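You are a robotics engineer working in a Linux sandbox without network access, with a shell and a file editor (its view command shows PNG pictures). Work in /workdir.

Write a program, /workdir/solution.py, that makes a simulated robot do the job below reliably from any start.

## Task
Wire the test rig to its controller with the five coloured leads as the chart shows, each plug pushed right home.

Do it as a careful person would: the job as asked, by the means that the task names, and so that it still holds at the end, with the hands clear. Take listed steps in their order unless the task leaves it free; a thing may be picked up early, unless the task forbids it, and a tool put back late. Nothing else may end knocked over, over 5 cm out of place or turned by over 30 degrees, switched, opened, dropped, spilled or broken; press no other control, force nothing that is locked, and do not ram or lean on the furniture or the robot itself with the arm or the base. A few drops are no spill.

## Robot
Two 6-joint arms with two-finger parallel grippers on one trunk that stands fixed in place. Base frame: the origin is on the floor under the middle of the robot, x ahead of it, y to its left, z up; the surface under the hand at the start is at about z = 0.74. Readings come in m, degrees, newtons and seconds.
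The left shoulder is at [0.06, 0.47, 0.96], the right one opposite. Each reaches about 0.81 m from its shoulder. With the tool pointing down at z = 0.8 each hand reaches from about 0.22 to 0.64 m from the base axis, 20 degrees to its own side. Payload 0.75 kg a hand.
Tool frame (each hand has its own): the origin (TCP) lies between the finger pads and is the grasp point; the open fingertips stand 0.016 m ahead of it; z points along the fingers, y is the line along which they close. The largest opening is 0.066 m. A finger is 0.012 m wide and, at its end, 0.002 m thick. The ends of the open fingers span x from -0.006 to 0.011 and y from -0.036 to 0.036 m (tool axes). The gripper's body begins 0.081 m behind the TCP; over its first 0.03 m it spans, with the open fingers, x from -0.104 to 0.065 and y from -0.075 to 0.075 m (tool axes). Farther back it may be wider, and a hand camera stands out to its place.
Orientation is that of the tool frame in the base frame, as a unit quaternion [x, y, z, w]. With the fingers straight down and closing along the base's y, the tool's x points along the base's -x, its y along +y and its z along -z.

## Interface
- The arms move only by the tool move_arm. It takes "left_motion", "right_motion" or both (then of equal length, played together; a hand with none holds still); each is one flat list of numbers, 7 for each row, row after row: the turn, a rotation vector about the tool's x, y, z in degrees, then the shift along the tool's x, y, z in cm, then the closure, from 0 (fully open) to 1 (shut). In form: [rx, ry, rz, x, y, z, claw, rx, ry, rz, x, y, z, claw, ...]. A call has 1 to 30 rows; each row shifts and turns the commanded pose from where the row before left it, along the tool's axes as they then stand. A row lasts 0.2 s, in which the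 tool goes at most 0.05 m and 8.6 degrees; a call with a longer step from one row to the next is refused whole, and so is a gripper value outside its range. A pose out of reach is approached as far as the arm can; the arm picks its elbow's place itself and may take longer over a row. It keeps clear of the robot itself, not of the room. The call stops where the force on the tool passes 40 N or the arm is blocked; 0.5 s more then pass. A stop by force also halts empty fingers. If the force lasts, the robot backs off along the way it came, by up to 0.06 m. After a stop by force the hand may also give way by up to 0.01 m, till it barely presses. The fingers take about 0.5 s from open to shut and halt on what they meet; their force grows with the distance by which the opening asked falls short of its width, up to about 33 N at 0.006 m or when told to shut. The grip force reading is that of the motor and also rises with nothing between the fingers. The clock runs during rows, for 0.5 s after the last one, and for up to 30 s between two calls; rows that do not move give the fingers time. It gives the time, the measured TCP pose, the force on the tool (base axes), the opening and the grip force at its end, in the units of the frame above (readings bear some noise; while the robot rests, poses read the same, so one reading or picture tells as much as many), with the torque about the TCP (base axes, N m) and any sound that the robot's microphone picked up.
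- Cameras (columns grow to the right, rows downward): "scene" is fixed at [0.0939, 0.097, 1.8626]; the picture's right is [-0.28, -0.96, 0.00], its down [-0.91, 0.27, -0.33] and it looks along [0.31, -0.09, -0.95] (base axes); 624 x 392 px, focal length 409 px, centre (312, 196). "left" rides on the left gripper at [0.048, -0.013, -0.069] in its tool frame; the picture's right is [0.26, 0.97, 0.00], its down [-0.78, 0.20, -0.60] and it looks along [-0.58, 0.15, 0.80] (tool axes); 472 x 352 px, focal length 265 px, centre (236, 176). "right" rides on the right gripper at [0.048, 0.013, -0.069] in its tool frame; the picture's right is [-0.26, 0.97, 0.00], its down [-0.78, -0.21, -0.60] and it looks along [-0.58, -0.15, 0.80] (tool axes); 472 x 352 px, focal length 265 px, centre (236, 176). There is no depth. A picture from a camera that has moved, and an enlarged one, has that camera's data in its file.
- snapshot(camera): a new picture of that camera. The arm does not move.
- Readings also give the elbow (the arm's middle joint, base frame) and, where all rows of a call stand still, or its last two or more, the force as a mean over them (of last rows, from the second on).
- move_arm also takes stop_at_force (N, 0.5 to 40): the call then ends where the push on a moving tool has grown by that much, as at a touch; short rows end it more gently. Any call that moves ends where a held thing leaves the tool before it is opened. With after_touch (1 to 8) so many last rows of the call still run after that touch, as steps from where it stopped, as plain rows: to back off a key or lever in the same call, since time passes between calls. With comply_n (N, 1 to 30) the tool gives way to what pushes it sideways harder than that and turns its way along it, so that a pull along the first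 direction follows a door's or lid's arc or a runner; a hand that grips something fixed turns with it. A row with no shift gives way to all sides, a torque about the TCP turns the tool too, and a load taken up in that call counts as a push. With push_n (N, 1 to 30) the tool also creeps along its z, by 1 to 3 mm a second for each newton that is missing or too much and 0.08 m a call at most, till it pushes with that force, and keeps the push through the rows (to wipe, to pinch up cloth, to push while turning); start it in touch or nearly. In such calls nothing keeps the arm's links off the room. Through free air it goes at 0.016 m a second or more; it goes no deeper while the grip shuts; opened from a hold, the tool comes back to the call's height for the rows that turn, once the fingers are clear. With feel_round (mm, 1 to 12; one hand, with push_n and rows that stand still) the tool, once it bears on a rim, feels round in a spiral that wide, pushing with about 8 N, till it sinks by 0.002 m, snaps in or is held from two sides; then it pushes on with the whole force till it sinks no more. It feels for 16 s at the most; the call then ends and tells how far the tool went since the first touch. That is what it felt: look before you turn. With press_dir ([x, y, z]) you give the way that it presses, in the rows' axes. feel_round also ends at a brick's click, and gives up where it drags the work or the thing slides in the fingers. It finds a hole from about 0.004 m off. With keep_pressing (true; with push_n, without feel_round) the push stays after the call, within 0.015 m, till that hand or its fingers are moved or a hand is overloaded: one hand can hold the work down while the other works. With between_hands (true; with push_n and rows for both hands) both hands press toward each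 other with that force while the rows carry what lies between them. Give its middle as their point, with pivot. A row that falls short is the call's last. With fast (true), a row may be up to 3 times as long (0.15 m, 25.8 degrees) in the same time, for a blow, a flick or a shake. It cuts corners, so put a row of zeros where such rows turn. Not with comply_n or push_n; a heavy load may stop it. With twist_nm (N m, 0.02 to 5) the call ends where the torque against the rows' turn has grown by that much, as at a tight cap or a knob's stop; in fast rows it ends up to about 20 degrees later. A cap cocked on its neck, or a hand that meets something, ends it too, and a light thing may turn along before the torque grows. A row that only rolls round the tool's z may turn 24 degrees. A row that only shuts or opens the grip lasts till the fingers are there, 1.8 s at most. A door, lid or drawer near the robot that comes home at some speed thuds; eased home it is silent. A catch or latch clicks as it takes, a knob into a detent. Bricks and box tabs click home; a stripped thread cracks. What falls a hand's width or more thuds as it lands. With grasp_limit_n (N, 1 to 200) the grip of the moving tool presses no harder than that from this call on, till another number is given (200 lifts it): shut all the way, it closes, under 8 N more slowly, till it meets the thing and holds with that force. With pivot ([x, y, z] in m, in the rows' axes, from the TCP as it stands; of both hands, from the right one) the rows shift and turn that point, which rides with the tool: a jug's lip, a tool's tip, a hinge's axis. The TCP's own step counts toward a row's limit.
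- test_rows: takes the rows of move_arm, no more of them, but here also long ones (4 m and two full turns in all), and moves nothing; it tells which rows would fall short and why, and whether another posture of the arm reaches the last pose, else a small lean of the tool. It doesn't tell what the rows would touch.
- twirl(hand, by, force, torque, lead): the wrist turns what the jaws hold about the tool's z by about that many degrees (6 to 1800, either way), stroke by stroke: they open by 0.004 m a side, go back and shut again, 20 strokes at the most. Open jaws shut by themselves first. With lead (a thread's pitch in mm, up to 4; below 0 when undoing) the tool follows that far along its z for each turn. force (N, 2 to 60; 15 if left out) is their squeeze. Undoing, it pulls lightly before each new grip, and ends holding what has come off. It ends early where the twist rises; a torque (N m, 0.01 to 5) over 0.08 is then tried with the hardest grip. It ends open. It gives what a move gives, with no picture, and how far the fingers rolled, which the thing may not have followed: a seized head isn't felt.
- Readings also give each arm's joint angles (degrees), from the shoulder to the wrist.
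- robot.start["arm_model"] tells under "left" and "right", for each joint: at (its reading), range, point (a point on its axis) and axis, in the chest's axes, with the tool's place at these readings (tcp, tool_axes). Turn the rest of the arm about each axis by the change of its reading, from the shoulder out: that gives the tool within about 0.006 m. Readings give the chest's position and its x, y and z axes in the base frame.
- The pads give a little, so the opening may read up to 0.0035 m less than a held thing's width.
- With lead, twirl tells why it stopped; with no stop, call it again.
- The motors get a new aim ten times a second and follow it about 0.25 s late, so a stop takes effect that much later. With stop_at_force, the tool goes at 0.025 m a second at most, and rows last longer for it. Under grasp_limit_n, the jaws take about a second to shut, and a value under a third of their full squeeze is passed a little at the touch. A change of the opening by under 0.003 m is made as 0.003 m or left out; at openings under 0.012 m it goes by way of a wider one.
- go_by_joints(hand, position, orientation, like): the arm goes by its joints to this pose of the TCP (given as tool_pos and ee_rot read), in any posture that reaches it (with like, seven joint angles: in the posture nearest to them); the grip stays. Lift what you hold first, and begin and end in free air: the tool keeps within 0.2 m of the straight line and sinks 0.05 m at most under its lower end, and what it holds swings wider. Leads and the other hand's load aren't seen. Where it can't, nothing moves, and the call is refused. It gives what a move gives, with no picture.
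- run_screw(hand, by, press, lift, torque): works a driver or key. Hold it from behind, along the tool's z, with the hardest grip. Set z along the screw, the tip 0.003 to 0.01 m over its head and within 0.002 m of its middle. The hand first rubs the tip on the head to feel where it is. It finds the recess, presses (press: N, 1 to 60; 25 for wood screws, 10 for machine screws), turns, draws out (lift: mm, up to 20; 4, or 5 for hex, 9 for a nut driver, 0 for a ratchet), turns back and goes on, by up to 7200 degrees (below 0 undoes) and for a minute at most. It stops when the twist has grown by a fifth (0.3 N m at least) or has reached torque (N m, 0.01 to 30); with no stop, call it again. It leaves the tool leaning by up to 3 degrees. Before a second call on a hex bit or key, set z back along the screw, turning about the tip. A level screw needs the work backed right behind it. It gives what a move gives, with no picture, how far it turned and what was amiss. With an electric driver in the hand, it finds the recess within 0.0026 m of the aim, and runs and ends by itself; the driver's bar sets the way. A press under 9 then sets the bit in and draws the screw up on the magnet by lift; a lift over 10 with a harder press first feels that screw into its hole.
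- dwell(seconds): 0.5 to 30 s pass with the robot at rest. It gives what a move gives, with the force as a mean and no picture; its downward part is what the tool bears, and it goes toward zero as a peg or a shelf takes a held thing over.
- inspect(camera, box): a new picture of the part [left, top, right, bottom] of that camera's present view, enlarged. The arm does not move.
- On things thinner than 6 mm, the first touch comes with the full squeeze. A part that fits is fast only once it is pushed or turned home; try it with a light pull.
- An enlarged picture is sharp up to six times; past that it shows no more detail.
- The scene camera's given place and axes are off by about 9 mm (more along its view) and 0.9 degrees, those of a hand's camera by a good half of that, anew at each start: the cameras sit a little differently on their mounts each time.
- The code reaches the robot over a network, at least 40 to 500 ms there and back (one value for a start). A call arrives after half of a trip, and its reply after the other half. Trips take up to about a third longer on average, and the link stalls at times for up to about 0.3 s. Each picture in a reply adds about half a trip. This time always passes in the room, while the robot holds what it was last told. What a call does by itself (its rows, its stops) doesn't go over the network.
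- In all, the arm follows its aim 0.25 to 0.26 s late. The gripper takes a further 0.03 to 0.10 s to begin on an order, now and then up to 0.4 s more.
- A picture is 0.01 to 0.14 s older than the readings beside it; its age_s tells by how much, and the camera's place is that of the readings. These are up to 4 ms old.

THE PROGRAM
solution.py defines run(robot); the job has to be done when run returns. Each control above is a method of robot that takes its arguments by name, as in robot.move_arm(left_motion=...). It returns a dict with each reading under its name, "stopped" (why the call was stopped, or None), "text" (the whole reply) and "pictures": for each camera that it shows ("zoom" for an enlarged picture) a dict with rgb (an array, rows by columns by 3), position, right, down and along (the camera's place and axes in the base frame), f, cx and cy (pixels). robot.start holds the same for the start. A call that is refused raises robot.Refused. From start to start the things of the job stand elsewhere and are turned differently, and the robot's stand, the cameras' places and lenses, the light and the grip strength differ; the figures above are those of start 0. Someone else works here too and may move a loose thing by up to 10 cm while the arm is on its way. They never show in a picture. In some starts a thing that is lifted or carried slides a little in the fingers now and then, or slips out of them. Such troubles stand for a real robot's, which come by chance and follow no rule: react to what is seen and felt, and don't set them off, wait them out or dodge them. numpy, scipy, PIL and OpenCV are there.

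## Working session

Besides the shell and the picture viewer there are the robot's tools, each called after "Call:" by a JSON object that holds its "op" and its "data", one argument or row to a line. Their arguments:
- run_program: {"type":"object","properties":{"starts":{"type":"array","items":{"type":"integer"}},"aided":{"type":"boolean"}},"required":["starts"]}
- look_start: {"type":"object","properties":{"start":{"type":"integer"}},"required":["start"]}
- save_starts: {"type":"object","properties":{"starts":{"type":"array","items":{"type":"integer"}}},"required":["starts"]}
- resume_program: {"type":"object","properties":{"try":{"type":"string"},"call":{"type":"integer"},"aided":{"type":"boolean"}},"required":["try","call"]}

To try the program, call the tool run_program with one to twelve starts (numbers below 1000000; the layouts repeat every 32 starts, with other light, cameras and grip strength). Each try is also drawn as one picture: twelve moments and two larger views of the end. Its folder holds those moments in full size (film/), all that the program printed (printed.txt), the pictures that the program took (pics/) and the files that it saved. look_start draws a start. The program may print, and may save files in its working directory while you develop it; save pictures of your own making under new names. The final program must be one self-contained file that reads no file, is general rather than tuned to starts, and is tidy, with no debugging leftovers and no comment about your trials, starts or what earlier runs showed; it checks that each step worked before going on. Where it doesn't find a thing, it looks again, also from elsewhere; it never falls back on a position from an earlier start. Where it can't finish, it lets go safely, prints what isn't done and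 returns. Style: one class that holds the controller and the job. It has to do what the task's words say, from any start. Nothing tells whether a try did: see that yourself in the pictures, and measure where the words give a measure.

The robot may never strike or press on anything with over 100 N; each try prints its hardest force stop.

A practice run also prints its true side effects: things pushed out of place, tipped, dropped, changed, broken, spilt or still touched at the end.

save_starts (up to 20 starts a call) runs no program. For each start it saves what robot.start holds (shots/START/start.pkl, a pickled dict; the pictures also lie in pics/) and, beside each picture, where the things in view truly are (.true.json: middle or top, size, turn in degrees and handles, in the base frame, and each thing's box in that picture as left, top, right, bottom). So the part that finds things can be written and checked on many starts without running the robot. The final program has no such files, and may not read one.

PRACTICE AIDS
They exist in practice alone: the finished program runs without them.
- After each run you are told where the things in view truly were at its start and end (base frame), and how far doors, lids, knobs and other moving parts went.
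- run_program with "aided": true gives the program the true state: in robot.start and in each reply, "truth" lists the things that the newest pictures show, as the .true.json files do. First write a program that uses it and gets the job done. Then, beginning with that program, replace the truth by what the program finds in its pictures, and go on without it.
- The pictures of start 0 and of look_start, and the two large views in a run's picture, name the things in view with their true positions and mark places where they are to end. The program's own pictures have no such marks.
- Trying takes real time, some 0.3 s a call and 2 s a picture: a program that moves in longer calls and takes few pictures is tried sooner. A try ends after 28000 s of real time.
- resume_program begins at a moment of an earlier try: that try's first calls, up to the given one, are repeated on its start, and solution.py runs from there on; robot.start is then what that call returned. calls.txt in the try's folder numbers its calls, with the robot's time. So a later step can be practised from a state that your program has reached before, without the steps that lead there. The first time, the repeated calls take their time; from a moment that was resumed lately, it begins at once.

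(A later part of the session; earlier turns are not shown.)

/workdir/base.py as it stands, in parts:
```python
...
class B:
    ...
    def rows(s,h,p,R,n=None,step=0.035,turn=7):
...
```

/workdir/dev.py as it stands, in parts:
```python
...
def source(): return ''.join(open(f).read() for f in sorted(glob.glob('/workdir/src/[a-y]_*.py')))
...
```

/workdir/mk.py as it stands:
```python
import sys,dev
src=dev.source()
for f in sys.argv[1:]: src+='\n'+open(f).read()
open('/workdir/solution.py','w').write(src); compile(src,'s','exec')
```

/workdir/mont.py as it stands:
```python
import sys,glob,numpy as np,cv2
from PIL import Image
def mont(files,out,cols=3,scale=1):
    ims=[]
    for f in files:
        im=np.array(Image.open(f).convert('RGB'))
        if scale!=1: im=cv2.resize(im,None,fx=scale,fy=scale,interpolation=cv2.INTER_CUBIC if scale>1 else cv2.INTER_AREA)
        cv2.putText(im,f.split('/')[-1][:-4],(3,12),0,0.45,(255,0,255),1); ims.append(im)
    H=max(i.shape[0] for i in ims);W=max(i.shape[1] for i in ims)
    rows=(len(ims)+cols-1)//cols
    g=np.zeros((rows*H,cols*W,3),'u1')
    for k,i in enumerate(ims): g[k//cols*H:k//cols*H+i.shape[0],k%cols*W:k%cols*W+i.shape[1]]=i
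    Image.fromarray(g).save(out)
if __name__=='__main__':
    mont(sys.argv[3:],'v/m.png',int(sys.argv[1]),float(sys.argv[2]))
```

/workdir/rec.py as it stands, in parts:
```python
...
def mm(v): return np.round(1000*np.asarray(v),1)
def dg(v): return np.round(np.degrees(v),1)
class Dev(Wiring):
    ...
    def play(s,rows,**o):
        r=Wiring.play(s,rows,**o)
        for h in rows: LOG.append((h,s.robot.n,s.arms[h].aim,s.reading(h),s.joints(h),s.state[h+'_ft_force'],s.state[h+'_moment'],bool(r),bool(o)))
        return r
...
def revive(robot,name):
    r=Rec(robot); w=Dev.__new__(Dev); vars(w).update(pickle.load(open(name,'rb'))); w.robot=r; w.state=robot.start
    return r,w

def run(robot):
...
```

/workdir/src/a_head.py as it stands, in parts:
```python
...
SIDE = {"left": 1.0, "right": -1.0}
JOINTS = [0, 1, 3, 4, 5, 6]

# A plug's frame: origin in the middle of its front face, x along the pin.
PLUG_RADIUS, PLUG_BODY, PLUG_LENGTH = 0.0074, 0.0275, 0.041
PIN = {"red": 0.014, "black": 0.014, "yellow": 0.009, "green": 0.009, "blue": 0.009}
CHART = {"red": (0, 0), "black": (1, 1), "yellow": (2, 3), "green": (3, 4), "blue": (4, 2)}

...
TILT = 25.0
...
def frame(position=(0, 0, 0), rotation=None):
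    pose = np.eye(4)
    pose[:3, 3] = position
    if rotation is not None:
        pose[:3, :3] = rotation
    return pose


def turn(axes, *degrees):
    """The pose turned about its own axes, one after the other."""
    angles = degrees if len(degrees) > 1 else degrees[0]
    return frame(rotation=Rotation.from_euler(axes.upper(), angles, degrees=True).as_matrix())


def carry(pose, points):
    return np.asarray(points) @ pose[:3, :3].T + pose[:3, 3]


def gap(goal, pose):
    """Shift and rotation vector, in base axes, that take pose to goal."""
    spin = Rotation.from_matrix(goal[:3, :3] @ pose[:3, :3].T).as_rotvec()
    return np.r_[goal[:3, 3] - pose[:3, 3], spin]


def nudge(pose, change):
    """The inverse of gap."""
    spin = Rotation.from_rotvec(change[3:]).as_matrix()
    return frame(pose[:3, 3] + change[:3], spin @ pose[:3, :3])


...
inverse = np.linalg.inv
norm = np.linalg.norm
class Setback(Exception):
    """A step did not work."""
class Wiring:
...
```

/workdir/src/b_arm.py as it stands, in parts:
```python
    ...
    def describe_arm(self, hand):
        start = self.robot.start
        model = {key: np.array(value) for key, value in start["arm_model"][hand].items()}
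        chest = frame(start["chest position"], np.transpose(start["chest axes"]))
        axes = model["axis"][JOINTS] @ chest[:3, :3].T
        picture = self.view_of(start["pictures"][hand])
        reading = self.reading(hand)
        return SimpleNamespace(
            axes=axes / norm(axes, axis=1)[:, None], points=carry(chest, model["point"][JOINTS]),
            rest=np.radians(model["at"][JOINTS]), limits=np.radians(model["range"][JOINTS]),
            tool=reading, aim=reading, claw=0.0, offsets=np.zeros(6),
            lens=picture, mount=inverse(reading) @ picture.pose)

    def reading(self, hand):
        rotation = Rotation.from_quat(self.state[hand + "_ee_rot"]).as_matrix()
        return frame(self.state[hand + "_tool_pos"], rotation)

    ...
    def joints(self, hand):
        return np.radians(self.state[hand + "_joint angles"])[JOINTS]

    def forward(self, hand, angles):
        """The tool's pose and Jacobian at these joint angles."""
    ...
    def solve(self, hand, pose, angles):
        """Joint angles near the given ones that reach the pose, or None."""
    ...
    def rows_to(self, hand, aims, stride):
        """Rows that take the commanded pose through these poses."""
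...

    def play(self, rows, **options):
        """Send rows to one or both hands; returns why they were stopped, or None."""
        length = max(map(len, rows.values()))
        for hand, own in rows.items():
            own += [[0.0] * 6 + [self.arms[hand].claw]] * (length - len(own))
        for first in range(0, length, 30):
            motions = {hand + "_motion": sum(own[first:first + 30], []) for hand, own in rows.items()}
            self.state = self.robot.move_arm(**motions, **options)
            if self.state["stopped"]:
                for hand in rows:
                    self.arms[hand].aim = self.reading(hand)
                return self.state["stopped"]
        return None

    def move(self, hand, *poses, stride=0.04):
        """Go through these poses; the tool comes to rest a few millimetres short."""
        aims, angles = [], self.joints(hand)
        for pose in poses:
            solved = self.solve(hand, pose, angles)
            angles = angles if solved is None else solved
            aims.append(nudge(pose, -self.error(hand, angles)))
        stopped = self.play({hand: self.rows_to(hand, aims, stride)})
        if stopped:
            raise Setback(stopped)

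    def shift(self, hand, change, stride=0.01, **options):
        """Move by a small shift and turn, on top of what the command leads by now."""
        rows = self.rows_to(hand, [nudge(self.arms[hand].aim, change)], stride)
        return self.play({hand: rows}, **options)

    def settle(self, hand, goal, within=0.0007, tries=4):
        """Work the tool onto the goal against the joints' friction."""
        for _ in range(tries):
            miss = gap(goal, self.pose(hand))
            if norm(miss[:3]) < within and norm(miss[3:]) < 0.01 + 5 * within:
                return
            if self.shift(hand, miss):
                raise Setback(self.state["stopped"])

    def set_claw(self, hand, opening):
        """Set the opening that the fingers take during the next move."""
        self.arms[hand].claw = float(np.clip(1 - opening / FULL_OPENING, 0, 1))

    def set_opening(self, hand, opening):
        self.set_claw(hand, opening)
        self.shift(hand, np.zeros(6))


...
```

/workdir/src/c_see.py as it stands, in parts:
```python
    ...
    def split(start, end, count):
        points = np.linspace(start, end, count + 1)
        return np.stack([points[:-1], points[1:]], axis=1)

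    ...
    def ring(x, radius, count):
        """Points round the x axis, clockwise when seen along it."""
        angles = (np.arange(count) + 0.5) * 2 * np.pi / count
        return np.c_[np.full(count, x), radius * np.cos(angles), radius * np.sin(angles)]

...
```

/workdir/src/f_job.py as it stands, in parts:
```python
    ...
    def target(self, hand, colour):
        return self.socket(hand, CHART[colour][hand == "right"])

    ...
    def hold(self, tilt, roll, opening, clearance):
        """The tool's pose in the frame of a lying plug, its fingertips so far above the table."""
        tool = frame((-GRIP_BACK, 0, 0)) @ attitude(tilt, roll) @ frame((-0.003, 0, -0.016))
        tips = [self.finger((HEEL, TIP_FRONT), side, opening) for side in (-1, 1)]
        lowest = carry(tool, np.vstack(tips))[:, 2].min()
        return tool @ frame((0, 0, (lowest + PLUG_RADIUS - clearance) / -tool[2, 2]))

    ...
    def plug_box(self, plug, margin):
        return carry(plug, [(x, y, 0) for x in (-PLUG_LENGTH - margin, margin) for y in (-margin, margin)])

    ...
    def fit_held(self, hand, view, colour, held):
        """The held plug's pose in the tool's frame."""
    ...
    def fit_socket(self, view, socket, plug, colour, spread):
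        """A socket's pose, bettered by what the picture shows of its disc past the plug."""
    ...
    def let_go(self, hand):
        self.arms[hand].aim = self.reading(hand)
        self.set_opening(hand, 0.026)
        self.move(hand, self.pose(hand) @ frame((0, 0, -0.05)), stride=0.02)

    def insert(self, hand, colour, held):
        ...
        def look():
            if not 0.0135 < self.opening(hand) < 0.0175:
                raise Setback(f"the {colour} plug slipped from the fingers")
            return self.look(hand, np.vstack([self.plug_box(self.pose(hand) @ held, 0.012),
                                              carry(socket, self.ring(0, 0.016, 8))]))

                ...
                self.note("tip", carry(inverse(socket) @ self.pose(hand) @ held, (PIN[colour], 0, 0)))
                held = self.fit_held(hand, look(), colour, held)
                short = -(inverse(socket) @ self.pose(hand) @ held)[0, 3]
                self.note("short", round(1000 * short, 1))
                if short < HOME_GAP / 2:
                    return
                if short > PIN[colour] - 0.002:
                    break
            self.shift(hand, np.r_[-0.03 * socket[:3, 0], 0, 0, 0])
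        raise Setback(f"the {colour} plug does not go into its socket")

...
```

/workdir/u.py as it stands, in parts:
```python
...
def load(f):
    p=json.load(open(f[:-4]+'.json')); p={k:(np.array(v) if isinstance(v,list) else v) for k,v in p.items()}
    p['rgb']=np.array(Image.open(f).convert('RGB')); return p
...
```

```bash
cd /workdir; cat > k5.py <<'E'
import pickle,numpy as np
np.set_printoptions(precision=2,suppress=True,linewidth=200,formatter={'float':lambda x:'%5.2f'%x})
E=pickle.load(open('runs/016_start0/exp.pkl','rb'))['left']; p=None
for s,qa,q,F in E:
    print('%4.1f'%s,'lead',np.degrees(qa-q),'mv',np.degrees(q-(q if p is None else p)),F); p=q
for r in ('016_start0','016_start14'):
  for h,E in pickle.load(open(f'runs/{r}/exp.pkl','rb')).items():
    L=np.degrees([qa-q for s,qa,q,F in E]); print(r,h,'slow',L[33]-L[18],'mid',(L[33]+L[18])/2,'fast',L[41]-L[40])
E
python3 k5.py
```

```text
 3.0 lead [ 0.04  0.51 -0.07  0.02 -0.04  0.17] mv [ 0.00  0.00  0.00  0.00  0.00  0.00] [-8.2, 8.8, 1.5]
 0.3 lead [ 0.12  0.59 -0.23 -0.05  0.05  0.01] mv [ 0.07  0.22  0.01  0.38  0.22  0.45] [-7.5, 8.7, 0.9]
 0.3 lead [ 0.16  0.58 -0.23 -0.30  0.23  0.28] mv [ 0.11  0.31 -0.15  0.55  0.12  0.03] [-7.7, 7.9, 1.9]
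 0.1 lead [ 0.21  0.59 -0.23 -0.35  0.30  0.38] mv [-0.00  0.09 -0.04  0.15  0.03 -0.00] [-5.1, 6.5, 3.3]
 0.1 lead [ 0.19  0.52 -0.18 -0.67  0.17  0.66] mv [ 0.07  0.18 -0.10  0.41  0.23 -0.17] [-5.5, 6.5, 1.9]
 0.0 lead [ 0.19  0.52 -0.18 -0.67  0.17  0.66] mv [-0.00 -0.00  0.00  0.00  0.00 -0.00] [-8.2, 8.4, 2.3]
 0.0 lead [ 0.18  0.50 -0.12 -0.68  0.13  0.67] mv [ 0.01  0.02 -0.06  0.02  0.04 -0.01] [-6.9, 7.8, 1.8]
-0.3 lead [ 0.08  0.20  0.07 -0.47 -0.00  0.23] mv [-0.05 -0.00 -0.04 -0.51 -0.17  0.14] [0.4, 0.4, 2.0]
-0.3 lead [-0.06 -0.15  0.29 -0.48  0.09  0.01] mv [-0.01  0.05 -0.06 -0.29 -0.39 -0.08] [3.6, -5.6, 0.7]
-0.3 lead [-0.19 -0.44  0.20 -0.48  0.02 -0.09] mv [-0.02 -0.00  0.23 -0.30 -0.23 -0.20] [6.3, -7.3, -1.9]
-0.3 lead [-0.20 -0.70  0.21 -0.12  0.05 -0.01] mv [-0.14 -0.05  0.14 -0.66 -0.33 -0.38] [5.1, -5.9, -2.2]
-0.3 lead [-0.13 -1.00  0.15 -0.55  0.13  0.06] mv [-0.22  0.00  0.21  0.13 -0.37 -0.37] [8.6, -9.6, -3.6]
-0.3 lead [-0.15 -1.33  0.39 -0.30 -0.42  0.07] mv [-0.13  0.03 -0.09 -0.55  0.24 -0.31] [7.3, -7.4, -4.7]
-0.3 lead [-0.30 -1.44  0.34 -0.05 -0.25 -0.39] mv [ 0.00 -0.19  0.19 -0.55 -0.47  0.16] [9.6, -10.8, -5.2]
-0.3 lead [-0.24 -1.55  0.52 -0.65 -0.48  0.24] mv [-0.22 -0.19 -0.02  0.30 -0.07 -0.93] [7.7, -8.7, -5.4]
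-0.3 lead [-0.33 -1.46  0.26  0.14 -0.09 -0.39] mv [-0.05 -0.39  0.41 -1.08 -0.68  0.33] [9.6, -10.9, -4.8]
-0.3 lead [-0.25 -1.43  0.38 -0.27 -0.34 -0.01] mv [-0.23 -0.32  0.02  0.11 -0.05 -0.68] [9.1, -10.2, -5.1]
-0.3 lead [-0.12 -1.41  0.43 -0.57 -0.43  0.55] mv [-0.29 -0.33  0.11 -0.00 -0.22 -0.86] [10.1, -10.5, -5.1]
-0.3 lead [-0.06 -1.43  0.34 -0.70 -0.28  0.60] mv [-0.21 -0.27  0.23 -0.17 -0.45 -0.36] [8.5, -10.1, -5.1]
-0.1 lead [-0.08 -1.51  0.40 -0.56 -0.43  0.47] mv [-0.03 -0.03 -0.00 -0.24  0.05  0.04] [8.7, -8.8, -5.0]
 0.0 lead [-0.11 -1.43  0.31 -0.53 -0.42  0.41] mv [ 0.03 -0.08  0.09 -0.03 -0.01  0.05] [8.5, -8.1, -5.9]
 0.0 lead [-0.12 -1.41  0.29 -0.53 -0.43  0.40] mv [ 0.01 -0.02  0.02 -0.00  0.01  0.01] [6.9, -7.5, -5.1]
 0.3 lead [ 0.06 -1.08  0.09 -0.48 -0.05  0.34] mv [-0.03 -0.03  0.04  0.25 -0.08  0.37] [4.3, -4.3, -4.1]
 0.3 lead [ 0.15 -0.75 -0.03 -0.38 -0.08  0.44] mv [ 0.06 -0.03 -0.03  0.20  0.33  0.20] [-1.7, 3.1, -5.1]
 0.3 lead [ 0.28 -0.43 -0.16 -0.50  0.14  0.73] mv [ 0.02 -0.01 -0.01  0.43  0.08  0.01] [-2.1, 2.5, -3.1]
 0.3 lead [ 0.24 -0.16 -0.27 -0.48 -0.17  0.32] mv [ 0.19  0.03 -0.05  0.28  0.61  0.70] [-5.6, 6.1, -2.1]
 0.3 lead [ 0.22  0.14 -0.38 -0.30  0.30  0.18] mv [ 0.17  0.00 -0.03  0.13 -0.17  0.44] [1.2, 0.7, 0.3]
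 0.3 lead [ 0.13  0.49 -0.46 -0.23  0.02  0.16] mv [ 0.24 -0.05 -0.07  0.23  0.58  0.32] [-6.8, 8.5, 2.6]
 0.3 lead [ 0.24  0.56 -0.17 -0.58 -0.11  0.67] mv [ 0.04  0.23 -0.44  0.65  0.43 -0.21] [-6.9, 8.4, 2.5]
 0.3 lead [ 0.19  0.70 -0.32  0.05  0.24  0.14] mv [ 0.20  0.16  0.00 -0.33 -0.05  0.83] [-6.2, 5.6, 3.5]
 0.3 lead [ 0.28  0.56 -0.28 -0.47  0.02  0.62] mv [ 0.06  0.44 -0.19  0.82  0.52 -0.18] [-8.9, 9.6, 1.7]
 0.3 lead [ 0.10  0.67 -0.36 -0.05  0.07 -0.07] mv [ 0.33  0.19 -0.07 -0.12  0.25  0.99] [-7.6, 9.7, 3.2]
 0.3 lead [ 0.17  0.81 -0.50  0.03  0.36  0.08] mv [ 0.08  0.15 -0.01  0.21  0.01  0.15] [-6.5, 7.3, 1.9]
 0.3 lead [ 0.25  0.78 -0.47 -0.42  0.19  0.37] mv [ 0.07  0.33 -0.18  0.75  0.47  0.01] [-9.0, 10.3, 2.4]
-3.0 lead [-0.14 -1.61  0.56 -0.44 -0.27  0.20] mv [-1.11 -0.61  0.48 -2.98 -2.54 -2.83] [10.4, -11.1, -5.5]
 3.0 lead [ 0.40  0.67 -0.52 -0.33  0.49  0.87] mv [ 0.96  0.72 -0.43  2.89  2.25  2.33] [-8.1, 9.5, 2.3]
-2.5 lead [-0.14 -1.52  0.46 -0.58 -0.13  0.30] mv [-0.71 -0.31  0.27 -2.25 -1.89 -1.93] [9.3, -9.2, -5.0]
 2.5 lead [ 0.26  0.53 -0.12 -0.56  0.12  0.75] mv [ 0.85  0.46 -0.67  2.48  2.25  2.05] [-7.9, 8.9, 2.2]
-2.0 lead [-0.18 -1.49  0.69 -0.68 -0.62  0.19] mv [-0.56  0.01  0.18 -1.87 -1.26 -1.44] [9.3, -10.6, -5.0]
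 2.0 lead [ 0.15  0.49 -0.22 -0.42 -0.03  0.54] mv [ 0.66  0.02 -0.09  1.74  1.41  1.65] [-6.7, 7.1, 2.5]
-4.0 lead [-0.39 -1.53  0.70 -0.33 -0.61 -0.19] mv [-1.46 -1.98  1.07 -4.10 -3.41 -3.26] [10.6, -10.8, -4.7]
 4.0 lead [ 0.13  0.67 -0.40 -0.06  0.17  0.08] mv [ 1.48  1.80 -0.90  3.73  3.22  3.73] [-8.1, 9.4, 0.7]
 0.0 lead [ 0.14  0.62 -0.32 -0.28  0.09  0.28] mv [-0.01  0.05 -0.08  0.22  0.08 -0.19] [-7.9, 8.5, 2.8]
016_start0 left slow [ 0.31  2.22 -0.81  0.28  0.47 -0.23] mid [ 0.09 -0.32 -0.06 -0.56 -0.05  0.49] fast [ 0.52  2.20 -1.10  0.27  0.78  0.27]
016_start0 right slow [ 0.43  1.35 -0.69  0.07  0.36  0.73] mid [-0.05 -0.04  0.26 -0.26 -0.19  0.29] fast [ 0.07  1.89 -0.96  0.20  0.53  0.37]
016_start14 left slow [ 0.14  2.30 -0.87  0.51  0.77 -0.29] mid [-0.07 -0.25 -0.00 -0.60 -0.13  0.32] fast [ 0.31  2.40 -0.75  0.22  0.27  1.04]
016_start14 right slow [ 0.41  1.49 -0.67  0.14  0.40  0.43] mid [ 0.01 -0.01  0.20 -0.41  0.09  0.32] fast [ 0.27  1.47 -0.74  0.50  0.40 -0.18]
```

```bash
cd /workdir; cat > k6.py <<'E'
import pickle,numpy as np,dev
np.set_printoptions(precision=2,suppress=True,linewidth=200,formatter={'float':lambda x:'%5.2f'%x})
G={};exec(dev.source(),G);globals().update(G)
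w=Wiring.__new__(Wiring); vars(w).update(pickle.load(open('runs/014_start0/w027.pkl','rb')))
for h in SIDE:
  E=pickle.load(open('runs/016_start0/exp.pkl','rb'))[h]
  for s,qa,q,F in E[:7]+E[13:22]+E[28:34]:
    g=gap(w.forward(h,qa)[0],w.forward(h,q)[0]); print('%4.1f'%s,1000*g[:3],np.degrees(g[3:]))
  print()
# reading vs joints
L=pickle.load(open('runs/014_start0/moves.pkl','rb'))
for hand in SIDE:
  D=np.array([gap(rd,w.forward(h,q)[0]) for h,n,aim,rd,q,*_ in L if h==hand]); d=np.diff(D,axis=0)
  print(hand,'rd-FK std',1000*D[:,:3].std(0),np.degrees(D[:,3:].std(0)),'step mad',1000*np.median(abs(d[:,:3]),0),np.degrees(np.median(abs(d[:,3:]),0)))
E
python3 k6.py; grep -n "truth" -c runs/015_start0/printed.txt
```

```text
 3.0 [-0.80  0.26 -4.04] [ 0.21  0.33  0.12]
 0.3 [-0.71 -0.54 -3.99] [ 0.32  0.26 -0.13]
 0.3 [-0.84 -0.03 -3.93] [ 0.50  0.24 -0.04]
 0.1 [-1.19 -0.09 -4.08] [ 0.56  0.27 -0.01]
 0.1 [-0.54  0.05 -3.42] [ 0.51  0.05  0.02]
 0.0 [-0.53  0.05 -3.42] [ 0.51  0.05  0.02]
 0.0 [-0.64  0.25 -3.52] [ 0.51  0.05  0.02]
-0.3 [ 3.19  0.29 10.99] [-0.80 -0.99 -0.16]
-0.3 [ 3.31  0.32 11.57] [-0.85 -1.29 -0.10]
-0.3 [ 3.22  0.46 11.36] [-0.83 -0.89  0.04]
-0.3 [ 3.01  0.21 10.95] [-0.85 -1.07 -0.03]
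-0.3 [ 2.48 -0.44 10.75] [-0.93 -1.14  0.12]
-0.3 [ 2.54 -0.68 11.36] [-0.84 -1.21  0.07]
-0.1 [ 2.52 -0.99 11.83] [-1.00 -1.25  0.02]
 0.0 [ 2.92 -1.09 11.63] [-1.00 -1.25  0.01]
 0.0 [ 3.02 -1.09 11.53] [-1.00 -1.25  0.01]
 0.3 [-0.59 -1.18 -3.61] [ 0.24  0.00 -0.03]
 0.3 [-1.25 -0.80 -4.67] [ 0.38  0.44  0.04]
 0.3 [-0.64 -1.61 -3.23] [ 0.24  0.04 -0.01]
 0.3 [-0.14 -0.81 -3.99] [ 0.33  0.22 -0.18]
 0.3 [-0.76 -0.90 -4.84] [ 0.47  0.43  0.01]
 0.3 [-0.39 -1.39 -4.38] [ 0.47  0.14 -0.13]

 3.0 [-0.37 -0.78 -2.96] [-0.53  0.44 -0.39]
 0.3 [-0.09 -1.70 -3.28] [-0.51  0.43 -0.03]
 0.3 [-1.02 -1.83 -3.80] [-0.51  0.47 -0.18]
 0.1 [-1.63 -1.80 -4.00] [-0.59  0.54 -0.32]
 0.1 [-0.84 -1.48 -3.01] [-0.69  0.34 -0.23]
 0.0 [-1.04 -1.68 -3.01] [-0.69  0.34 -0.23]
 0.0 [-1.14 -1.77 -3.11] [-0.69  0.34 -0.23]
-0.3 [-0.44 -1.67  2.14] [ 0.32 -0.30  0.39]
-0.3 [-0.75 -2.03  1.51] [ 0.12 -0.27  0.11]
-0.3 [ 0.03 -2.49  1.98] [-0.08 -0.13  0.31]
-0.3 [ 0.20 -2.25  1.76] [ 0.07 -0.35  0.43]
-0.3 [-0.23 -2.51  1.54] [-0.03 -0.25  0.14]
-0.3 [-0.47 -1.96  1.43] [ 0.26 -0.33  0.14]
-0.1 [-0.08 -1.88  1.67] [ 0.41 -0.49  0.31]
 0.0 [ 0.02 -1.78  1.67] [ 0.41 -0.49  0.31]
 0.0 [ 0.12 -1.68  1.57] [ 0.41 -0.49  0.31]
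 0.3 [-0.84 -1.06 -2.35] [-0.72  0.49 -0.10]
 0.3 [-0.74 -0.79 -2.60] [-0.73  0.39 -0.14]
 0.3 [-0.55 -1.02 -2.13] [-0.63  0.58  0.00]
 0.3 [-0.37 -0.75 -2.66] [-0.78  0.46 -0.10]
 0.3 [-0.50 -1.08 -2.09] [-0.78  0.38 -0.06]
 0.3 [-0.63 -0.40 -2.10] [-0.46  0.07 -0.21]

left rd-FK std [ 0.23  0.25  0.27] [ 0.06  0.07  0.07] step mad [ 0.20  0.21  0.23] [ 0.06  0.05  0.06]
right rd-FK std [ 0.31  0.28  0.32] [ 0.07  0.06  0.06] step mad [ 0.26  0.24  0.30] [ 0.06  0.06  0.05]
0
```

```bash
cd /workdir; python3 - <<'E'
s=open('src/b_arm.py').read()
a=s.index('    def play(self'); b=s.index('    def set_claw')
new='''    def play(self, rows, **options):
        """Send rows to one or both hands; returns why they were stopped, or None."""
        length = max(map(len, rows.values()))
        for hand, own in rows.items():
            own += [self.still(hand)] * (length - len(own))
        for first in range(0, length, 30):
            motions = {hand + "_motion": sum(own[first:first + 30], []) for hand, own in rows.items()}
            self.state = self.robot.move_arm(**motions, **options)
            if self.state["stopped"]:
                for hand in rows:
                    self.arms[hand].aim, self.arms[hand].lead = self.reading(hand), np.zeros(6)
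                return self.state["stopped"]
        return None

    def still(self, hand):
        return [0.0] * 6 + [self.arms[hand].claw]

    def move(self, hand, *poses, stride=0.04):
        """Go through these poses, each joint's command leading it by what its friction takes."""
        arm, angles, last, aims = self.arms[hand], self.joints(hand), self.pose(hand), []
        sag = gap(arm.aim, self.reading(hand)) - self.forward(hand, angles)[1] @ arm.lead
        sag = np.clip(sag, -MOST_SAG, MOST_SAG)
        for goal in poses:
            way = gap(goal, last)
            length = norm(way[:3])
            for pose in [nudge(last, way * 0.004 / length), goal] if length > 0.016 else [goal]:
                solved = self.solve(hand, pose, angles)
                angles = angles if solved is None else solved
                jacobian = self.forward(hand, angles)[1]
                step = np.linalg.lstsq(jacobian, gap(pose, last), rcond=0.01)[0]
                friction = FRICTION + FRICTION_PER_REACH * norm((pose[:3, 3] - arm.points[1])[:2])
                arm.lead = np.where(np.abs(step) > 0.001, np.sign(step) * friction, arm.lead)
                aims.append(nudge(pose, sag + jacobian @ (arm.lead - arm.offsets)))
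                last = pose
        if self.play({hand: self.rows_to(hand, aims, stride)}):
            raise Setback(self.state["stopped"])

    def settle(self, hand, goal, within=0.0007, tries=4):
        """Work the tool onto the goal."""
        for _ in range(tries):
            miss = gap(goal, self.pose(hand))
            if norm(miss[:3]) < within and norm(miss[3:]) < 0.01 + 5 * within:
                return
            self.move(hand, goal, stride=0.015)

'''
s=s[:a]+new+s[b:]
s=s.replace("        self.shift(hand, np.zeros(6))\n","        self.play({hand: [self.still(hand)]})\n")
s=s.replace("claw=0.0, offsets","lead=np.zeros(6), claw=0.0, offsets")
open('src/b_arm.py','w').write(s)
s=open('src/a_head.py').read()
s=s.replace("JOINTS = [0, 1, 3, 4, 5, 6]\n","""JOINTS = [0, 1, 3, 4, 5, 6]
# The angle by which a joint trails its command, and how it grows for each metre of reach.
FRICTION = np.radians([0.15, 0.4, 0.33, 0, 0.18, 0])
FRICTION_PER_REACH = np.radians([0, 1.15, 0, 0, 0, 0])
MOST_SAG = np.array([0.02] * 3 + [0.05] * 3)
""")
open('src/a_head.py','w').write(s)
s=open('src/f_job.py').read()
s=s.replace("""        self.arms[hand].aim = self.reading(hand)
        self.set_opening(hand, 0.026)""","""        self.set_opening(hand, 0.026)""")
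s=s.replace("self.shift(hand, np.r_[-0.03 * socket[:3, 0], 0, 0, 0])","self.move(hand, nudge(self.pose(hand), np.r_[-0.03 * socket[:3, 0], 0, 0, 0]))")
open('src/f_job.py','w').write(s)
s=open('rec.py').read()
s=s.replace("w.robot=r; w.state=robot.start\n","w.robot=r; w.state=robot.start\n    for a in w.arms.values(): a.lead=getattr(a,'lead',np.zeros(6))\n")
open('rec.py','w').write(s)
E
cat > x7.py <<'E'
def setup(robot,run,wp,hand,colour,call):
    r,w=revive(robot,f'/workdir/runs/{run}/{wp}.pkl'); a=w.arms[hand]; a.claw=1.0
    a.aim=[x for x in pickle.load(open(f'/workdir/runs/{run}/moves.pkl','rb')) if x[0]==hand and x[1]<=call][-1][2]
    socket=w.target(hand,colour); held=inverse(w.hold(TILT,0,.024,.0005))
    view=w.look(hand,np.vstack([w.plug_box(w.pose(hand)@held,.012),carry(socket,w.ring(0,.016,8))]))
    held=w.fit_held(hand,view,colour,held); socket=w.fit_socket(view,socket,w.pose(hand)@held,colour,(.0003,.002,.002))
    roll=Rotation.from_matrix((inverse(socket)@w.pose(hand)@held)[:3,:3]).as_euler('ZYX',degrees=True)[2]
    def before(back): return socket@frame((-back,0,0))@turn('x',roll)@inverse(held)
    def show(k,look=False):
        p=inverse(socket)@w.pose(hand)@held
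        print(k,'face',mm(p[:3,3]),dg(gap(w.pose(hand),before(0))[3:]),w.state[hand+'_ft_force'],w.state[hand+'_moment'],w.state['time_s'],[x for x in w.state['text'].split('\n') if ':' not in x or 'sound' in x])
        if look:
            v=w.look(hand,w.plug_box(w.pose(hand)@held,.018)); h2=w.fit_held(hand,v,colour,held); print('   moved in hand',mm(gap(h2,held)[:3]),dg(gap(h2,held)[3:]),[(t['centre'],t['tilt']) for t in r.truth or [] if t['name']==colour+' plug' and t['centre'][2]>.77 and abs(t['centre'][1]-socket[1,3])<.03])
    for b in (.006,.002): w.move(hand,before(PIN[colour]+b),stride=.015); show(b)
    return r,w,socket,held,before,show
def run(robot):
    hand='right'
    r,w,socket,held,before,show=setup(robot,'014_start0','w291',hand,'red',325)
    d=w.pose(hand)[:3,:3].T@socket[:3,0]
    for k in range(3):
        w.state=r.move_arm(right_motion=[0,0,0,*[float(x) for x in d*.1],1]*12,comply_n=1); show('comply',True)
E
python3 mk.py rec.py x7.py
```

```text
(no output)
```

Call:
{"op": "resume_program", "data": {
  "try": "runs/014_start0",
  "call": 325,
  "aided": true
}}

```text
start 0: the program ran to its end; ended at 418 s after 9 calls; force stops 5, the hardest at 40 N; side effects: rig red lead b is still touched; picture: runs/017_start0/film.png
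truly, at the start (base frame, m): red lead middle [0.388, 0.094, 0.743]; red plug middle [0.4, 0.445, 0.748], turned -1.0 degrees; red plug middle [0.376, -0.256, 0.748], turned -1.0 degrees; black lead middle [0.284, -0.011, 0.743]; black plug middle [0.303, 0.315, 0.748], turned -2.0 degrees; black plug middle [0.265, -0.337, 0.748], turned -2.0 degrees; yellow lead middle [0.448, -0.063, 0.745]; yellow plug middle [0.45, 0.261, 0.748], turned 2.0 degrees; yellow plug middle [0.445, -0.387, 0.748], turned 179.0 degrees; green lead middle [0.367, -0.096, 0.743]; green plug middle [0.363, 0.264, 0.748], turned 2.0 degrees; green plug middle [0.374, -0.456, 0.748], turned 2.0 degrees; blue lead middle [0.451, -0.089, 0.743]; blue plug middle [0.49, 0.245, 0.748], turned -6.0 degrees; blue plug middle [0.407, -0.421, 0.748], turned 177.0 degrees
truly, at the end (base frame, m): red lead middle [0.38, 0.192, 0.758]; red plug middle [0.531, 0.41, 0.79], turned 23.0 degrees; red plug middle [0.521, -0.035, 0.791], turned -86.0 degrees; black lead middle [0.284, -0.011, 0.743]; black plug middle [0.303, 0.315, 0.748], turned -2.0 degrees; black plug middle [0.265, -0.337, 0.748], turned -2.0 degrees; yellow lead middle [0.426, 0.011, 0.759]; yellow plug middle [0.529, 0.255, 0.79], turned -107.0 degrees; yellow plug middle [0.529, -0.235, 0.79], turned -87.0 degrees; green lead middle [0.388, -0.057, 0.758]; green plug middle [0.529, 0.18, 0.79], turned 4.0 degrees; green plug middle [0.529, -0.295, 0.79], turned -89.0 degrees; blue lead middle [0.443, -0.073, 0.759]; blue plug middle [0.529, 0.105, 0.79], turned 87.0 degrees; blue plug middle [0.529, -0.175, 0.79], turned 92.0 degrees
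 [1] held [517.5 -36.7 790.8] ypr [-0.6  1.6 23.4] hits 40 1
 [1] socket [554.1 -39.3 791.6] ypr [-0.8  0.   0. ] hits 41 0
0.006 face [-21.8  -4.7 -11.7] [-0.8  0.9 -0.3] [-12.3, -12.2, 4.3] [-0.06, 0.13, -0.07] 408.2 []
0.002 face [-15.8  -0.2  -4.2] [-0.5 -0.   0.2] [-1.2, -2.5, -7.3] [0.24, -0.13, 0.04] 409.5 []
comply face [-12.9   1.6   1.9] [-0.5  0.9 -0.5] [-30.7, -23.8, -3.4] [0.14, 0.01, -0.06] 412.5 []
 [5] held [541.1 -37.5 793. ] ypr [-1.2  2.3 21.4] hits 26 15
   moved in hand [ 0.4 -0.1  0.4] [ 1.6  1.5 -0.3] [([0.518, -0.034, 0.792], 88)]
  STOP 6 stopped in row 3 (right hand): the force on the tool passed its limit at 40 N (the readings are from after the stop); the commanded pose is now the measured one
comply face [-12.8   1.3   1.7] [-0.5  1.3 -0.8] [1.9, 2.3, 1.4] [-0.06, 0.15, -0.09] 414.1 []
 [7] held [541.1 -37.8 792.8] ypr [-1.7  2.7 21.8] hits 28 14
   moved in hand [ 0.4 -0.1  0.4] [1.2 1.4 0. ] [([0.519, -0.034, 0.792], 88)]
comply face [-9.9  0.9  1.2] [-0.7  1.2 -0.5] [-14.0, -8.7, 0.9] [-0.18, 0.21, 0.0] 417.6 []
 [9] held [544.3 -38.3 793.1] ypr [-1.5  0.4 21.8] hits 26 17
   moved in hand [-0.1  0.1 -0.1] [ 0.8 -0.8 -0.5] [([0.521, -0.035, 0.791], 88)]
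```

```bash
cd /workdir; cat > x7.py <<'E'
class X:
    def __init__(s,robot,run,wp,hand,colour,call):
        s.r,s.w=revive(robot,f'/workdir/runs/{run}/{wp}.pkl'); w=s.w; a=w.arms[hand]; a.claw=1.0; s.hand,s.colour=hand,colour
        a.aim=[x for x in pickle.load(open(f'/workdir/runs/{run}/moves.pkl','rb')) if x[0]==hand and x[1]<=call][-1][2]
        s.socket=w.target(hand,colour); s.held=inverse(w.hold(TILT,0,.024,.0005)); w.note=lambda *a:None
        s.roll=Rotation.from_matrix((inverse(s.socket)@w.pose(hand)@s.held)[:3,:3]).as_euler('ZYX',degrees=True)[2]
        s.d=s.socket[:3,0]
    def before(s,back): return s.socket@frame((-back,0,0))@turn('x',s.roll)@inverse(s.held)
    def show(s,k,look=False):
        w,hand=s.w,s.hand; p=inverse(s.socket)@w.pose(hand)@s.held
        print(' ',k,'face',mm(p[:3,3]),dg(gap(w.pose(hand),s.before(0))[3:]),w.state[hand+'_ft_force'],'t',w.state['time_s'],(w.state['stopped'] or '')[15:70].split(':')[-1],end=' ')
        if look:
            v=w.look(hand,w.plug_box(w.pose(hand)@s.held,.018))
            try: h2=w.fit_held(hand,v,s.colour,s.held); print('| in hand',mm(gap(h2,s.held)[:3]),dg(gap(h2,s.held)[3:]),end='')
            except Setback: pass
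            print([t['centre'][0] for t in s.r.truth or [] if t['name']==s.colour+' plug' and t['centre'][2]>.77 and abs(t['centre'][1]-s.socket[1,3])<.03],end='')
        print()
    def approach(s,verbose=False):
        w,hand=s.w,s.hand
        for k in range(3):
            try: w.move(hand,s.before(.05),stride=.008); break
            except Setback: pass
        w.move(hand,s.before(.038))
        view=w.look(hand,np.vstack([w.plug_box(w.pose(hand)@s.held,.012),carry(s.socket,w.ring(0,.016,8))]))
        s.held=w.fit_held(hand,view,s.colour,s.held); s.socket=w.fit_socket(view,s.socket,w.pose(hand)@s.held,s.colour,(.0003,.002,.002))
        for b in (.013,.007,.002):
            w.move(hand,s.before(PIN[s.colour]+b),stride=.015)
            if verbose or b==.002: s.show(b)
    def call(s,rows,**o):
        w=s.w; a=w.arms[s.hand]; R=a.aim[:3,:3].T
        if 'push_n' in o: o['press_dir']=[float(x) for x in w.pose(s.hand)[:3,:3].T@o.get('press_dir',s.d)]
        aims=[];p=a.aim
        for ch in rows: p=nudge(p,np.r_[ch,0,0,0]); aims.append(p)
        w.play({s.hand:w.rows_to(s.hand,aims,.05)},**o)
        if 'push_n' in o or 'comply_n' in o: a.aim,a.lead=w.reading(s.hand),np.zeros(6)
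def run(robot):
    x=X(robot,'014_start0','w291','right','red',325); d=x.d; Z=np.zeros(3)
    print('comply'); x.approach(True)
    for k in range(2): x.call([d*.001]*16,comply_n=1); x.show('',True)
    print('push+comply'); x.approach(True)
    try:
        for k in range(2): x.call([Z]*25,comply_n=1,push_n=12); x.show('',True)
    except robot.Refused as e: print(e)
    print('push skew'); x.approach()
    e=np.array([1,-.6,.3]); e/=norm(e)
    x.call([d*.002]*3); x.show('')
    for k in range(2): x.call([Z]*20,push_n=10,press_dir=e); x.show('',True)
E
python3 mk.py rec.py x7.py
```

```text
(no output)
```

Call:
{"op": "resume_program", "data": {
  "try": "runs/014_start0",
  "call": 325,
  "aided": true
}}

```text
start 0: the program ran to its end; ended at 448 s after 31 calls; force stops 5, the hardest at 40 N; side effects: rig red lead b is still touched; picture: runs/018_start0/film.png
truly, at the start (base frame, m): red lead middle [0.388, 0.094, 0.743]; red plug middle [0.4, 0.445, 0.748], turned -1.0 degrees; red plug middle [0.376, -0.256, 0.748], turned -1.0 degrees; black lead middle [0.284, -0.011, 0.743]; black plug middle [0.303, 0.315, 0.748], turned -2.0 degrees; black plug middle [0.265, -0.337, 0.748], turned -2.0 degrees; yellow lead middle [0.448, -0.063, 0.745]; yellow plug middle [0.45, 0.261, 0.748], turned 2.0 degrees; yellow plug middle [0.445, -0.387, 0.748], turned 179.0 degrees; green lead middle [0.367, -0.096, 0.743]; green plug middle [0.363, 0.264, 0.748], turned 2.0 degrees; green plug middle [0.374, -0.456, 0.748], turned 2.0 degrees; blue lead middle [0.451, -0.089, 0.743]; blue plug middle [0.49, 0.245, 0.748], turned -6.0 degrees; blue plug middle [0.407, -0.421, 0.748], turned 177.0 degrees
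truly, at the end (base frame, m): red lead middle [0.387, 0.19, 0.753]; red plug middle [0.531, 0.41, 0.79], turned 24.0 degrees; red plug middle [0.526, -0.039, 0.798], turned -129.0 degrees; black lead middle [0.283, -0.011, 0.743]; black plug middle [0.303, 0.315, 0.748], turned -3.0 degrees; black plug middle [0.264, -0.337, 0.748], turned 162.0 degrees; yellow lead middle [0.426, 0.012, 0.76]; yellow plug middle [0.529, 0.255, 0.79], turned -105.0 degrees; green lead middle [0.389, -0.06, 0.758]; green plug middle [0.529, 0.18, 0.79], turned 2.0 degrees; green plug middle [0.529, -0.295, 0.79], turned -90.0 degrees; blue lead middle [0.442, -0.069, 0.758]; blue plug middle [0.529, 0.105, 0.79], turned 85.0 degrees
comply
  0.013 face [-26.1   0.5   2.1] [ 0.2 -0.2  0.2] [-13.7, -13.5, 1.7] t 410.1  
  0.007 face [-21.2   0.3  -0.5] [ 0.1 -0.2 -0.1] [-14.4, -13.6, 2.9] t 411.0  
  0.002 face [-15.5   0.9  -0.2] [-0.4  0.1 -0.1] [-13.1, -14.0, 2.5] t 411.8  
   face [-5.7  2.6 -2.1] [-0.9  0.9 -0.3] [-30.0, -23.7, 8.0] t 415.7  | in hand [ 0.3 -0.1 -1.8] [ 2.  -1.7  0.3][0.525]
  STOP 9 stopped in row 3 (right hand): the force on the tool passed its limit at 40 N (the readings are from after the stop); the commanded pose is now the measured one
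   face [-5.8  2.5 -2.3] [-0.8  1.1 -0.5] [1.1, 1.2, 3.1] t 417.3  the force on the tool passed its limit  | in hand [ 0.2 -0.1 -2. ] [ 1.5 -2.6  0.5][0.525]
push+comply
  0.013 face [-26.7  -0.4  -1.1] [-0.2  0.1 -0.3] [-13.1, -12.6, 3.0] t 421.9  
  0.007 face [-21.2  -0.8  -0.3] [0.2 0.2 0.2] [-13.6, -14.0, 2.4] t 422.8  
  0.002 face [-14.7   1.1  -1.2] [ 0.  -0.3 -0.1] [-14.3, -14.3, 2.9] t 423.6  
  STOP 17 stopped in row 25 (right hand): the force on the tool passed its limit at 40 N (the readings are from after the stop); the commanded pose is now the measured one
   face [ -6.1   5.5 -15.1] [-1.   1.7  0.5] [-1.9, -3.0, 0.9] t 429.5  the force on the tool passed its limit | in hand [ 1.4 -0.3 -0.9] [ 2.9 -5.2  0.9][0.523]
  STOP 19 stopped in row 10 (right hand): the force on the tool passed its limit at 40 N (the readings are from after the stop); the commanded pose is now the measured one
   face [  0.1   7.9 -21.5] [-1.7  3.2  0.8] [-2.7, -3.1, 1.8] t 432.4  the force on the tool passed its limit | in hand [-0.2 -0.7  1.4] [ 4.7 -9.8  1.2][0.528]
push skew
  0.002 face [-16.    0.5  -0.7] [ 0.   0.1 -0. ] [-16.6, -13.3, 2.2] t 439.5  
   face [-9.5  0.6 -0.3] [ 0.2  0.1 -0.1] [-17.6, -14.2, 2.2] t 440.8  
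  STOP 28 stopped in row 20 (right hand): the force on the tool passed its limit at 40 N (the readings are from after the stop); the commanded pose is now the measured one
   face [-0.9  0.1 -2.9] [-0.6  2.3  1.3] [0.4, -0.4, 1.2] t 445.6  the force on the tool passed its limit | in hand [-1.4  1.5 -5.5] [-0.6 -7.8 -2. ][0.526]
  STOP 30 stopped in row 6 (right hand): the force on the tool passed its limit at 40 N (the readings are from after the stop); the commanded pose is now the measured one
   face [-2.   0.8 -0.9] [-0.5  4.   0.9] [6.8, 5.0, 1.6] t 447.7  the force on the tool passed its limit  | in hand [-1.7  1.  -5.8] [  0.4 -12.2  -2. ][0.526]
```

```bash
cd /workdir; ls runs/018_start0/pics | tr '\n' ' '; python3 mont.py 4 0.62 $(ls runs/018_start0/pics/*zoom*.png | tail -9)
```

```text
370_zoom.json 370_zoom.png 375_zoom.json 375_zoom.png 377_zoom.json 377_zoom.png 380_zoom.json 380_zoom.png 386_zoom.json 386_zoom.png 388_zoom.json 388_zoom.png 391_zoom.json 391_zoom.png 397_zoom.json 397_zoom.png 399_zoom.json 399_zoom.png 
```

View /workdir/v/m.png

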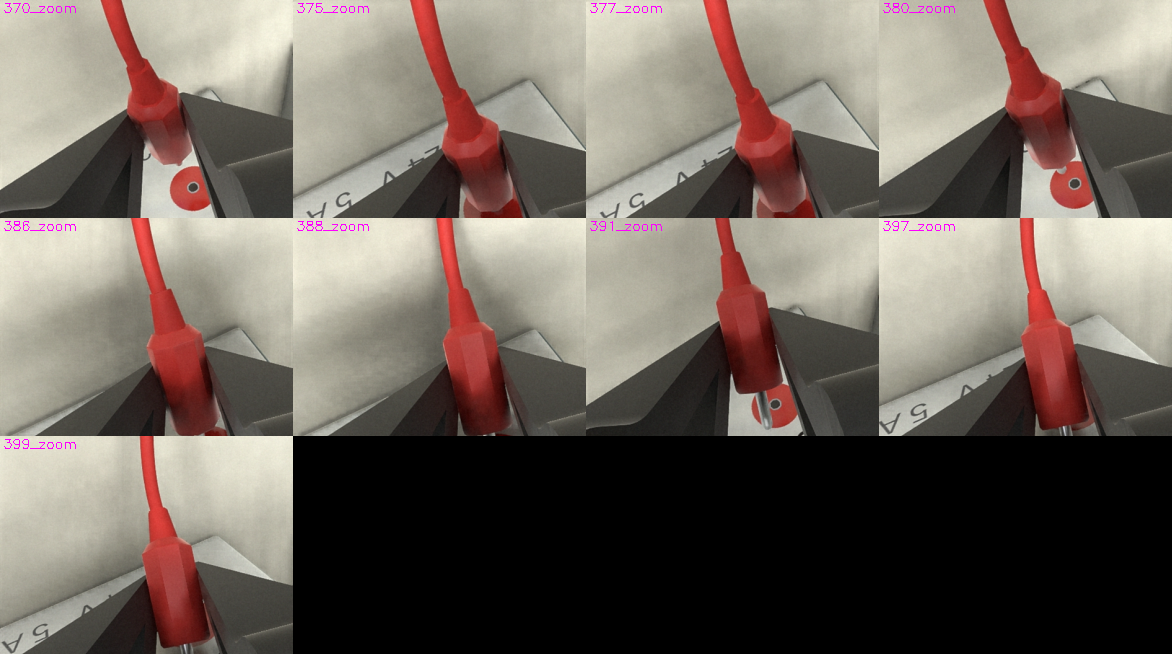

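```bash
cd /workdir; cat > k7.py <<'E'
import pickle,numpy as np,dev
np.set_printoptions(precision=2,suppress=True,linewidth=200,formatter={'float':lambda x:'%6.2f'%x})
G={};exec(dev.source(),G);globals().update(G)
for run,wp in (('016_start0','014_start0/w027'),('016_start14','014_start14/w029')):
  w=Wiring.__new__(Wiring); vars(w).update(pickle.load(open(f'runs/{wp}.pkl','rb')))
  for h in SIDE:
    E=pickle.load(open(f'runs/{run}/exp.pkl','rb'))[h]; T=[];D=[]
    for s,qa,q,F in E:
        tool,J=w.forward(h,q); wc=carry(tool@inverse(w.arms[h].tool),w.arms[h].points[4]); r=tool[:3,3]-wc
        T.append(-J.T@np.r_[F,np.cross(-r,F)]); D.append(qa-q)
    T=np.array(T);D=np.array(D)
    print(run,h,'r',norm(r),[f'{np.polyfit(D[:,j],T[:,j],1)[0]:.0f}..{1/np.polyfit(T[:,j],D[:,j],1)[0]:.0f} (tau {T[:,j].min():.1f},{T[:,j].max():.1f})' for j in range(3)])
w=Wiring.__new__(Wiring); vars(w).update(pickle.load(open(f'runs/014_start0/w027.pkl','rb')));h='left'
for tag,aim,rd,q,J,F,st in pickle.load(open('runs/015_start0/exp.pkl','rb')):
    tool=rd; wc=carry(tool@inverse(w.arms[h].tool),w.arms[h].points[4]); r=tool[:3,3]-wc
    print(tag.ljust(2),np.degrees(np.linalg.solve(J,gap(aim,rd))),(-J.T@np.r_[F[:3],np.cross(-r,F[:3])])[:3],(-J.T@np.r_[0,0,0,F[3:]])[3:])
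E
python3 k7.py
```

```text
016_start0 left r 0.19951704187863267 ['81..129 (tau -0.6,0.6)', '110..113 (tau -2.9,1.8)', '226..290 (tau -2.3,1.9)']
016_start0 right r 0.19971467146907346 ['67..162 (tau -0.5,0.6)', '98..102 (tau -2.3,1.2)', '218..250 (tau -2.3,2.3)']
016_start14 left r 0.19961888688197818 ['87..182 (tau -0.7,0.5)', '109..113 (tau -3.1,2.0)', '180..224 (tau -2.0,1.8)']
016_start14 right r 0.19951809441752408 ['101..152 (tau -0.7,0.5)', '92..100 (tau -2.0,1.2)', '211..238 (tau -2.1,1.7)']
0  [ -0.01   0.01  -0.03   0.01   0.01  -0.01] [ -0.21   0.28   0.07] [ -0.06   0.14  -0.06]
x  [ -0.23   0.41  -0.73   0.12   0.11  -0.23] [ -0.16  -0.23  -3.19] [ -0.01   0.19   0.03]
x  [ -0.43   0.57  -0.94   0.03  -0.31  -0.44] [ -0.73   1.14  -3.15] [  0.09   0.21   0.03]
x  [ -0.59   0.79  -1.29  -0.15  -0.52  -0.49] [ -2.34   3.23  -3.20] [  0.11   0.23   0.03]
y  [ -0.88   0.20  -0.10  -0.31  -1.24  -0.54] [ -2.97   3.58   0.93] [  0.09  -0.46  -0.01]
y  [ -1.11  -0.16   0.33  -0.32  -0.93  -0.56] [ -2.96   4.07   3.02] [ -0.04  -0.37  -0.08]
y  [ -0.75   0.42  -0.76  -0.55  -0.33  -0.19] [ -2.15   1.81  -3.09] [  0.06   0.19   0.10]
y  [ -0.51   0.61  -1.03  -0.47  -0.71  -0.08] [ -2.06   3.15  -3.34] [  0.02   0.17   0.02]
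y  [ -0.00   0.00   0.00  -0.00  -0.00  -0.00] [ -0.41   1.49   1.06] [ -0.01   0.25  -0.04]
y  [  0.21   0.37  -0.71   0.17   0.05   0.07] [ -0.01   0.37  -2.91] [  0.07   0.18   0.08]
y  [ -0.11  -0.21   0.41   0.17  -0.57  -0.22] [ -0.25   1.27   1.25] [ -0.07  -0.35  -0.07]
y  [ -0.38  -0.41   0.69   0.26  -0.19  -0.23] [ -0.62   0.77   2.76] [  0.02  -0.24  -0.01]
z  [ -0.36  -0.78   0.56   0.35   0.30  -0.27] [ -1.08  -1.32   0.85] [  0.09   0.37   0.06]
z  [ -0.34  -1.13   0.51   0.35   0.59   0.02] [ -0.78  -3.47   2.04] [  0.08  -0.15   0.11]
z  [ -0.33  -0.66   0.40   0.29   0.40   0.13] [ -0.62  -2.30   1.55] [  0.09  -0.19   0.11]
z  [ -0.33  -0.30   0.50   0.20  -0.07   0.17] [ -0.62   0.44   2.00] [  0.07  -0.28   0.08]
z  [ -0.31   0.15   0.40   0.10  -0.18  -0.06] [ -0.82   2.25   2.99] [ -0.00  -0.22  -0.06]
z  [ -0.31   0.53   0.46  -0.06  -0.56  -0.10] [ -0.82   4.49   2.76] [ -0.00  -0.36  -0.05]
z  [ -0.30   0.16   0.35   0.06  -0.09  -0.27] [ -1.41   2.25   1.89] [  0.03   0.19  -0.05]
z  [ -0.32  -0.22   0.28   0.22   0.28  -0.24] [ -0.60   0.64   1.16] [  0.14   0.31   0.07]
rz [ -0.28  -0.01  -0.15   0.06   0.84   0.23] [ -0.26  -1.25   0.06] [  0.04   0.32   0.10]
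rz [ -0.24   0.27  -0.63  -0.10   1.36   0.59] [ -0.01  -2.39  -2.10] [ -0.07   0.40   0.17]
rz [ -0.38  -0.01  -0.03   0.28   0.50  -0.17] [ -0.93  -0.31  -0.22] [  0.09   0.17   0.10]
rz [ -0.37  -0.24   0.44   0.27  -0.11  -0.25] [ -1.31   1.01   1.87] [  0.14  -0.18   0.02]
```

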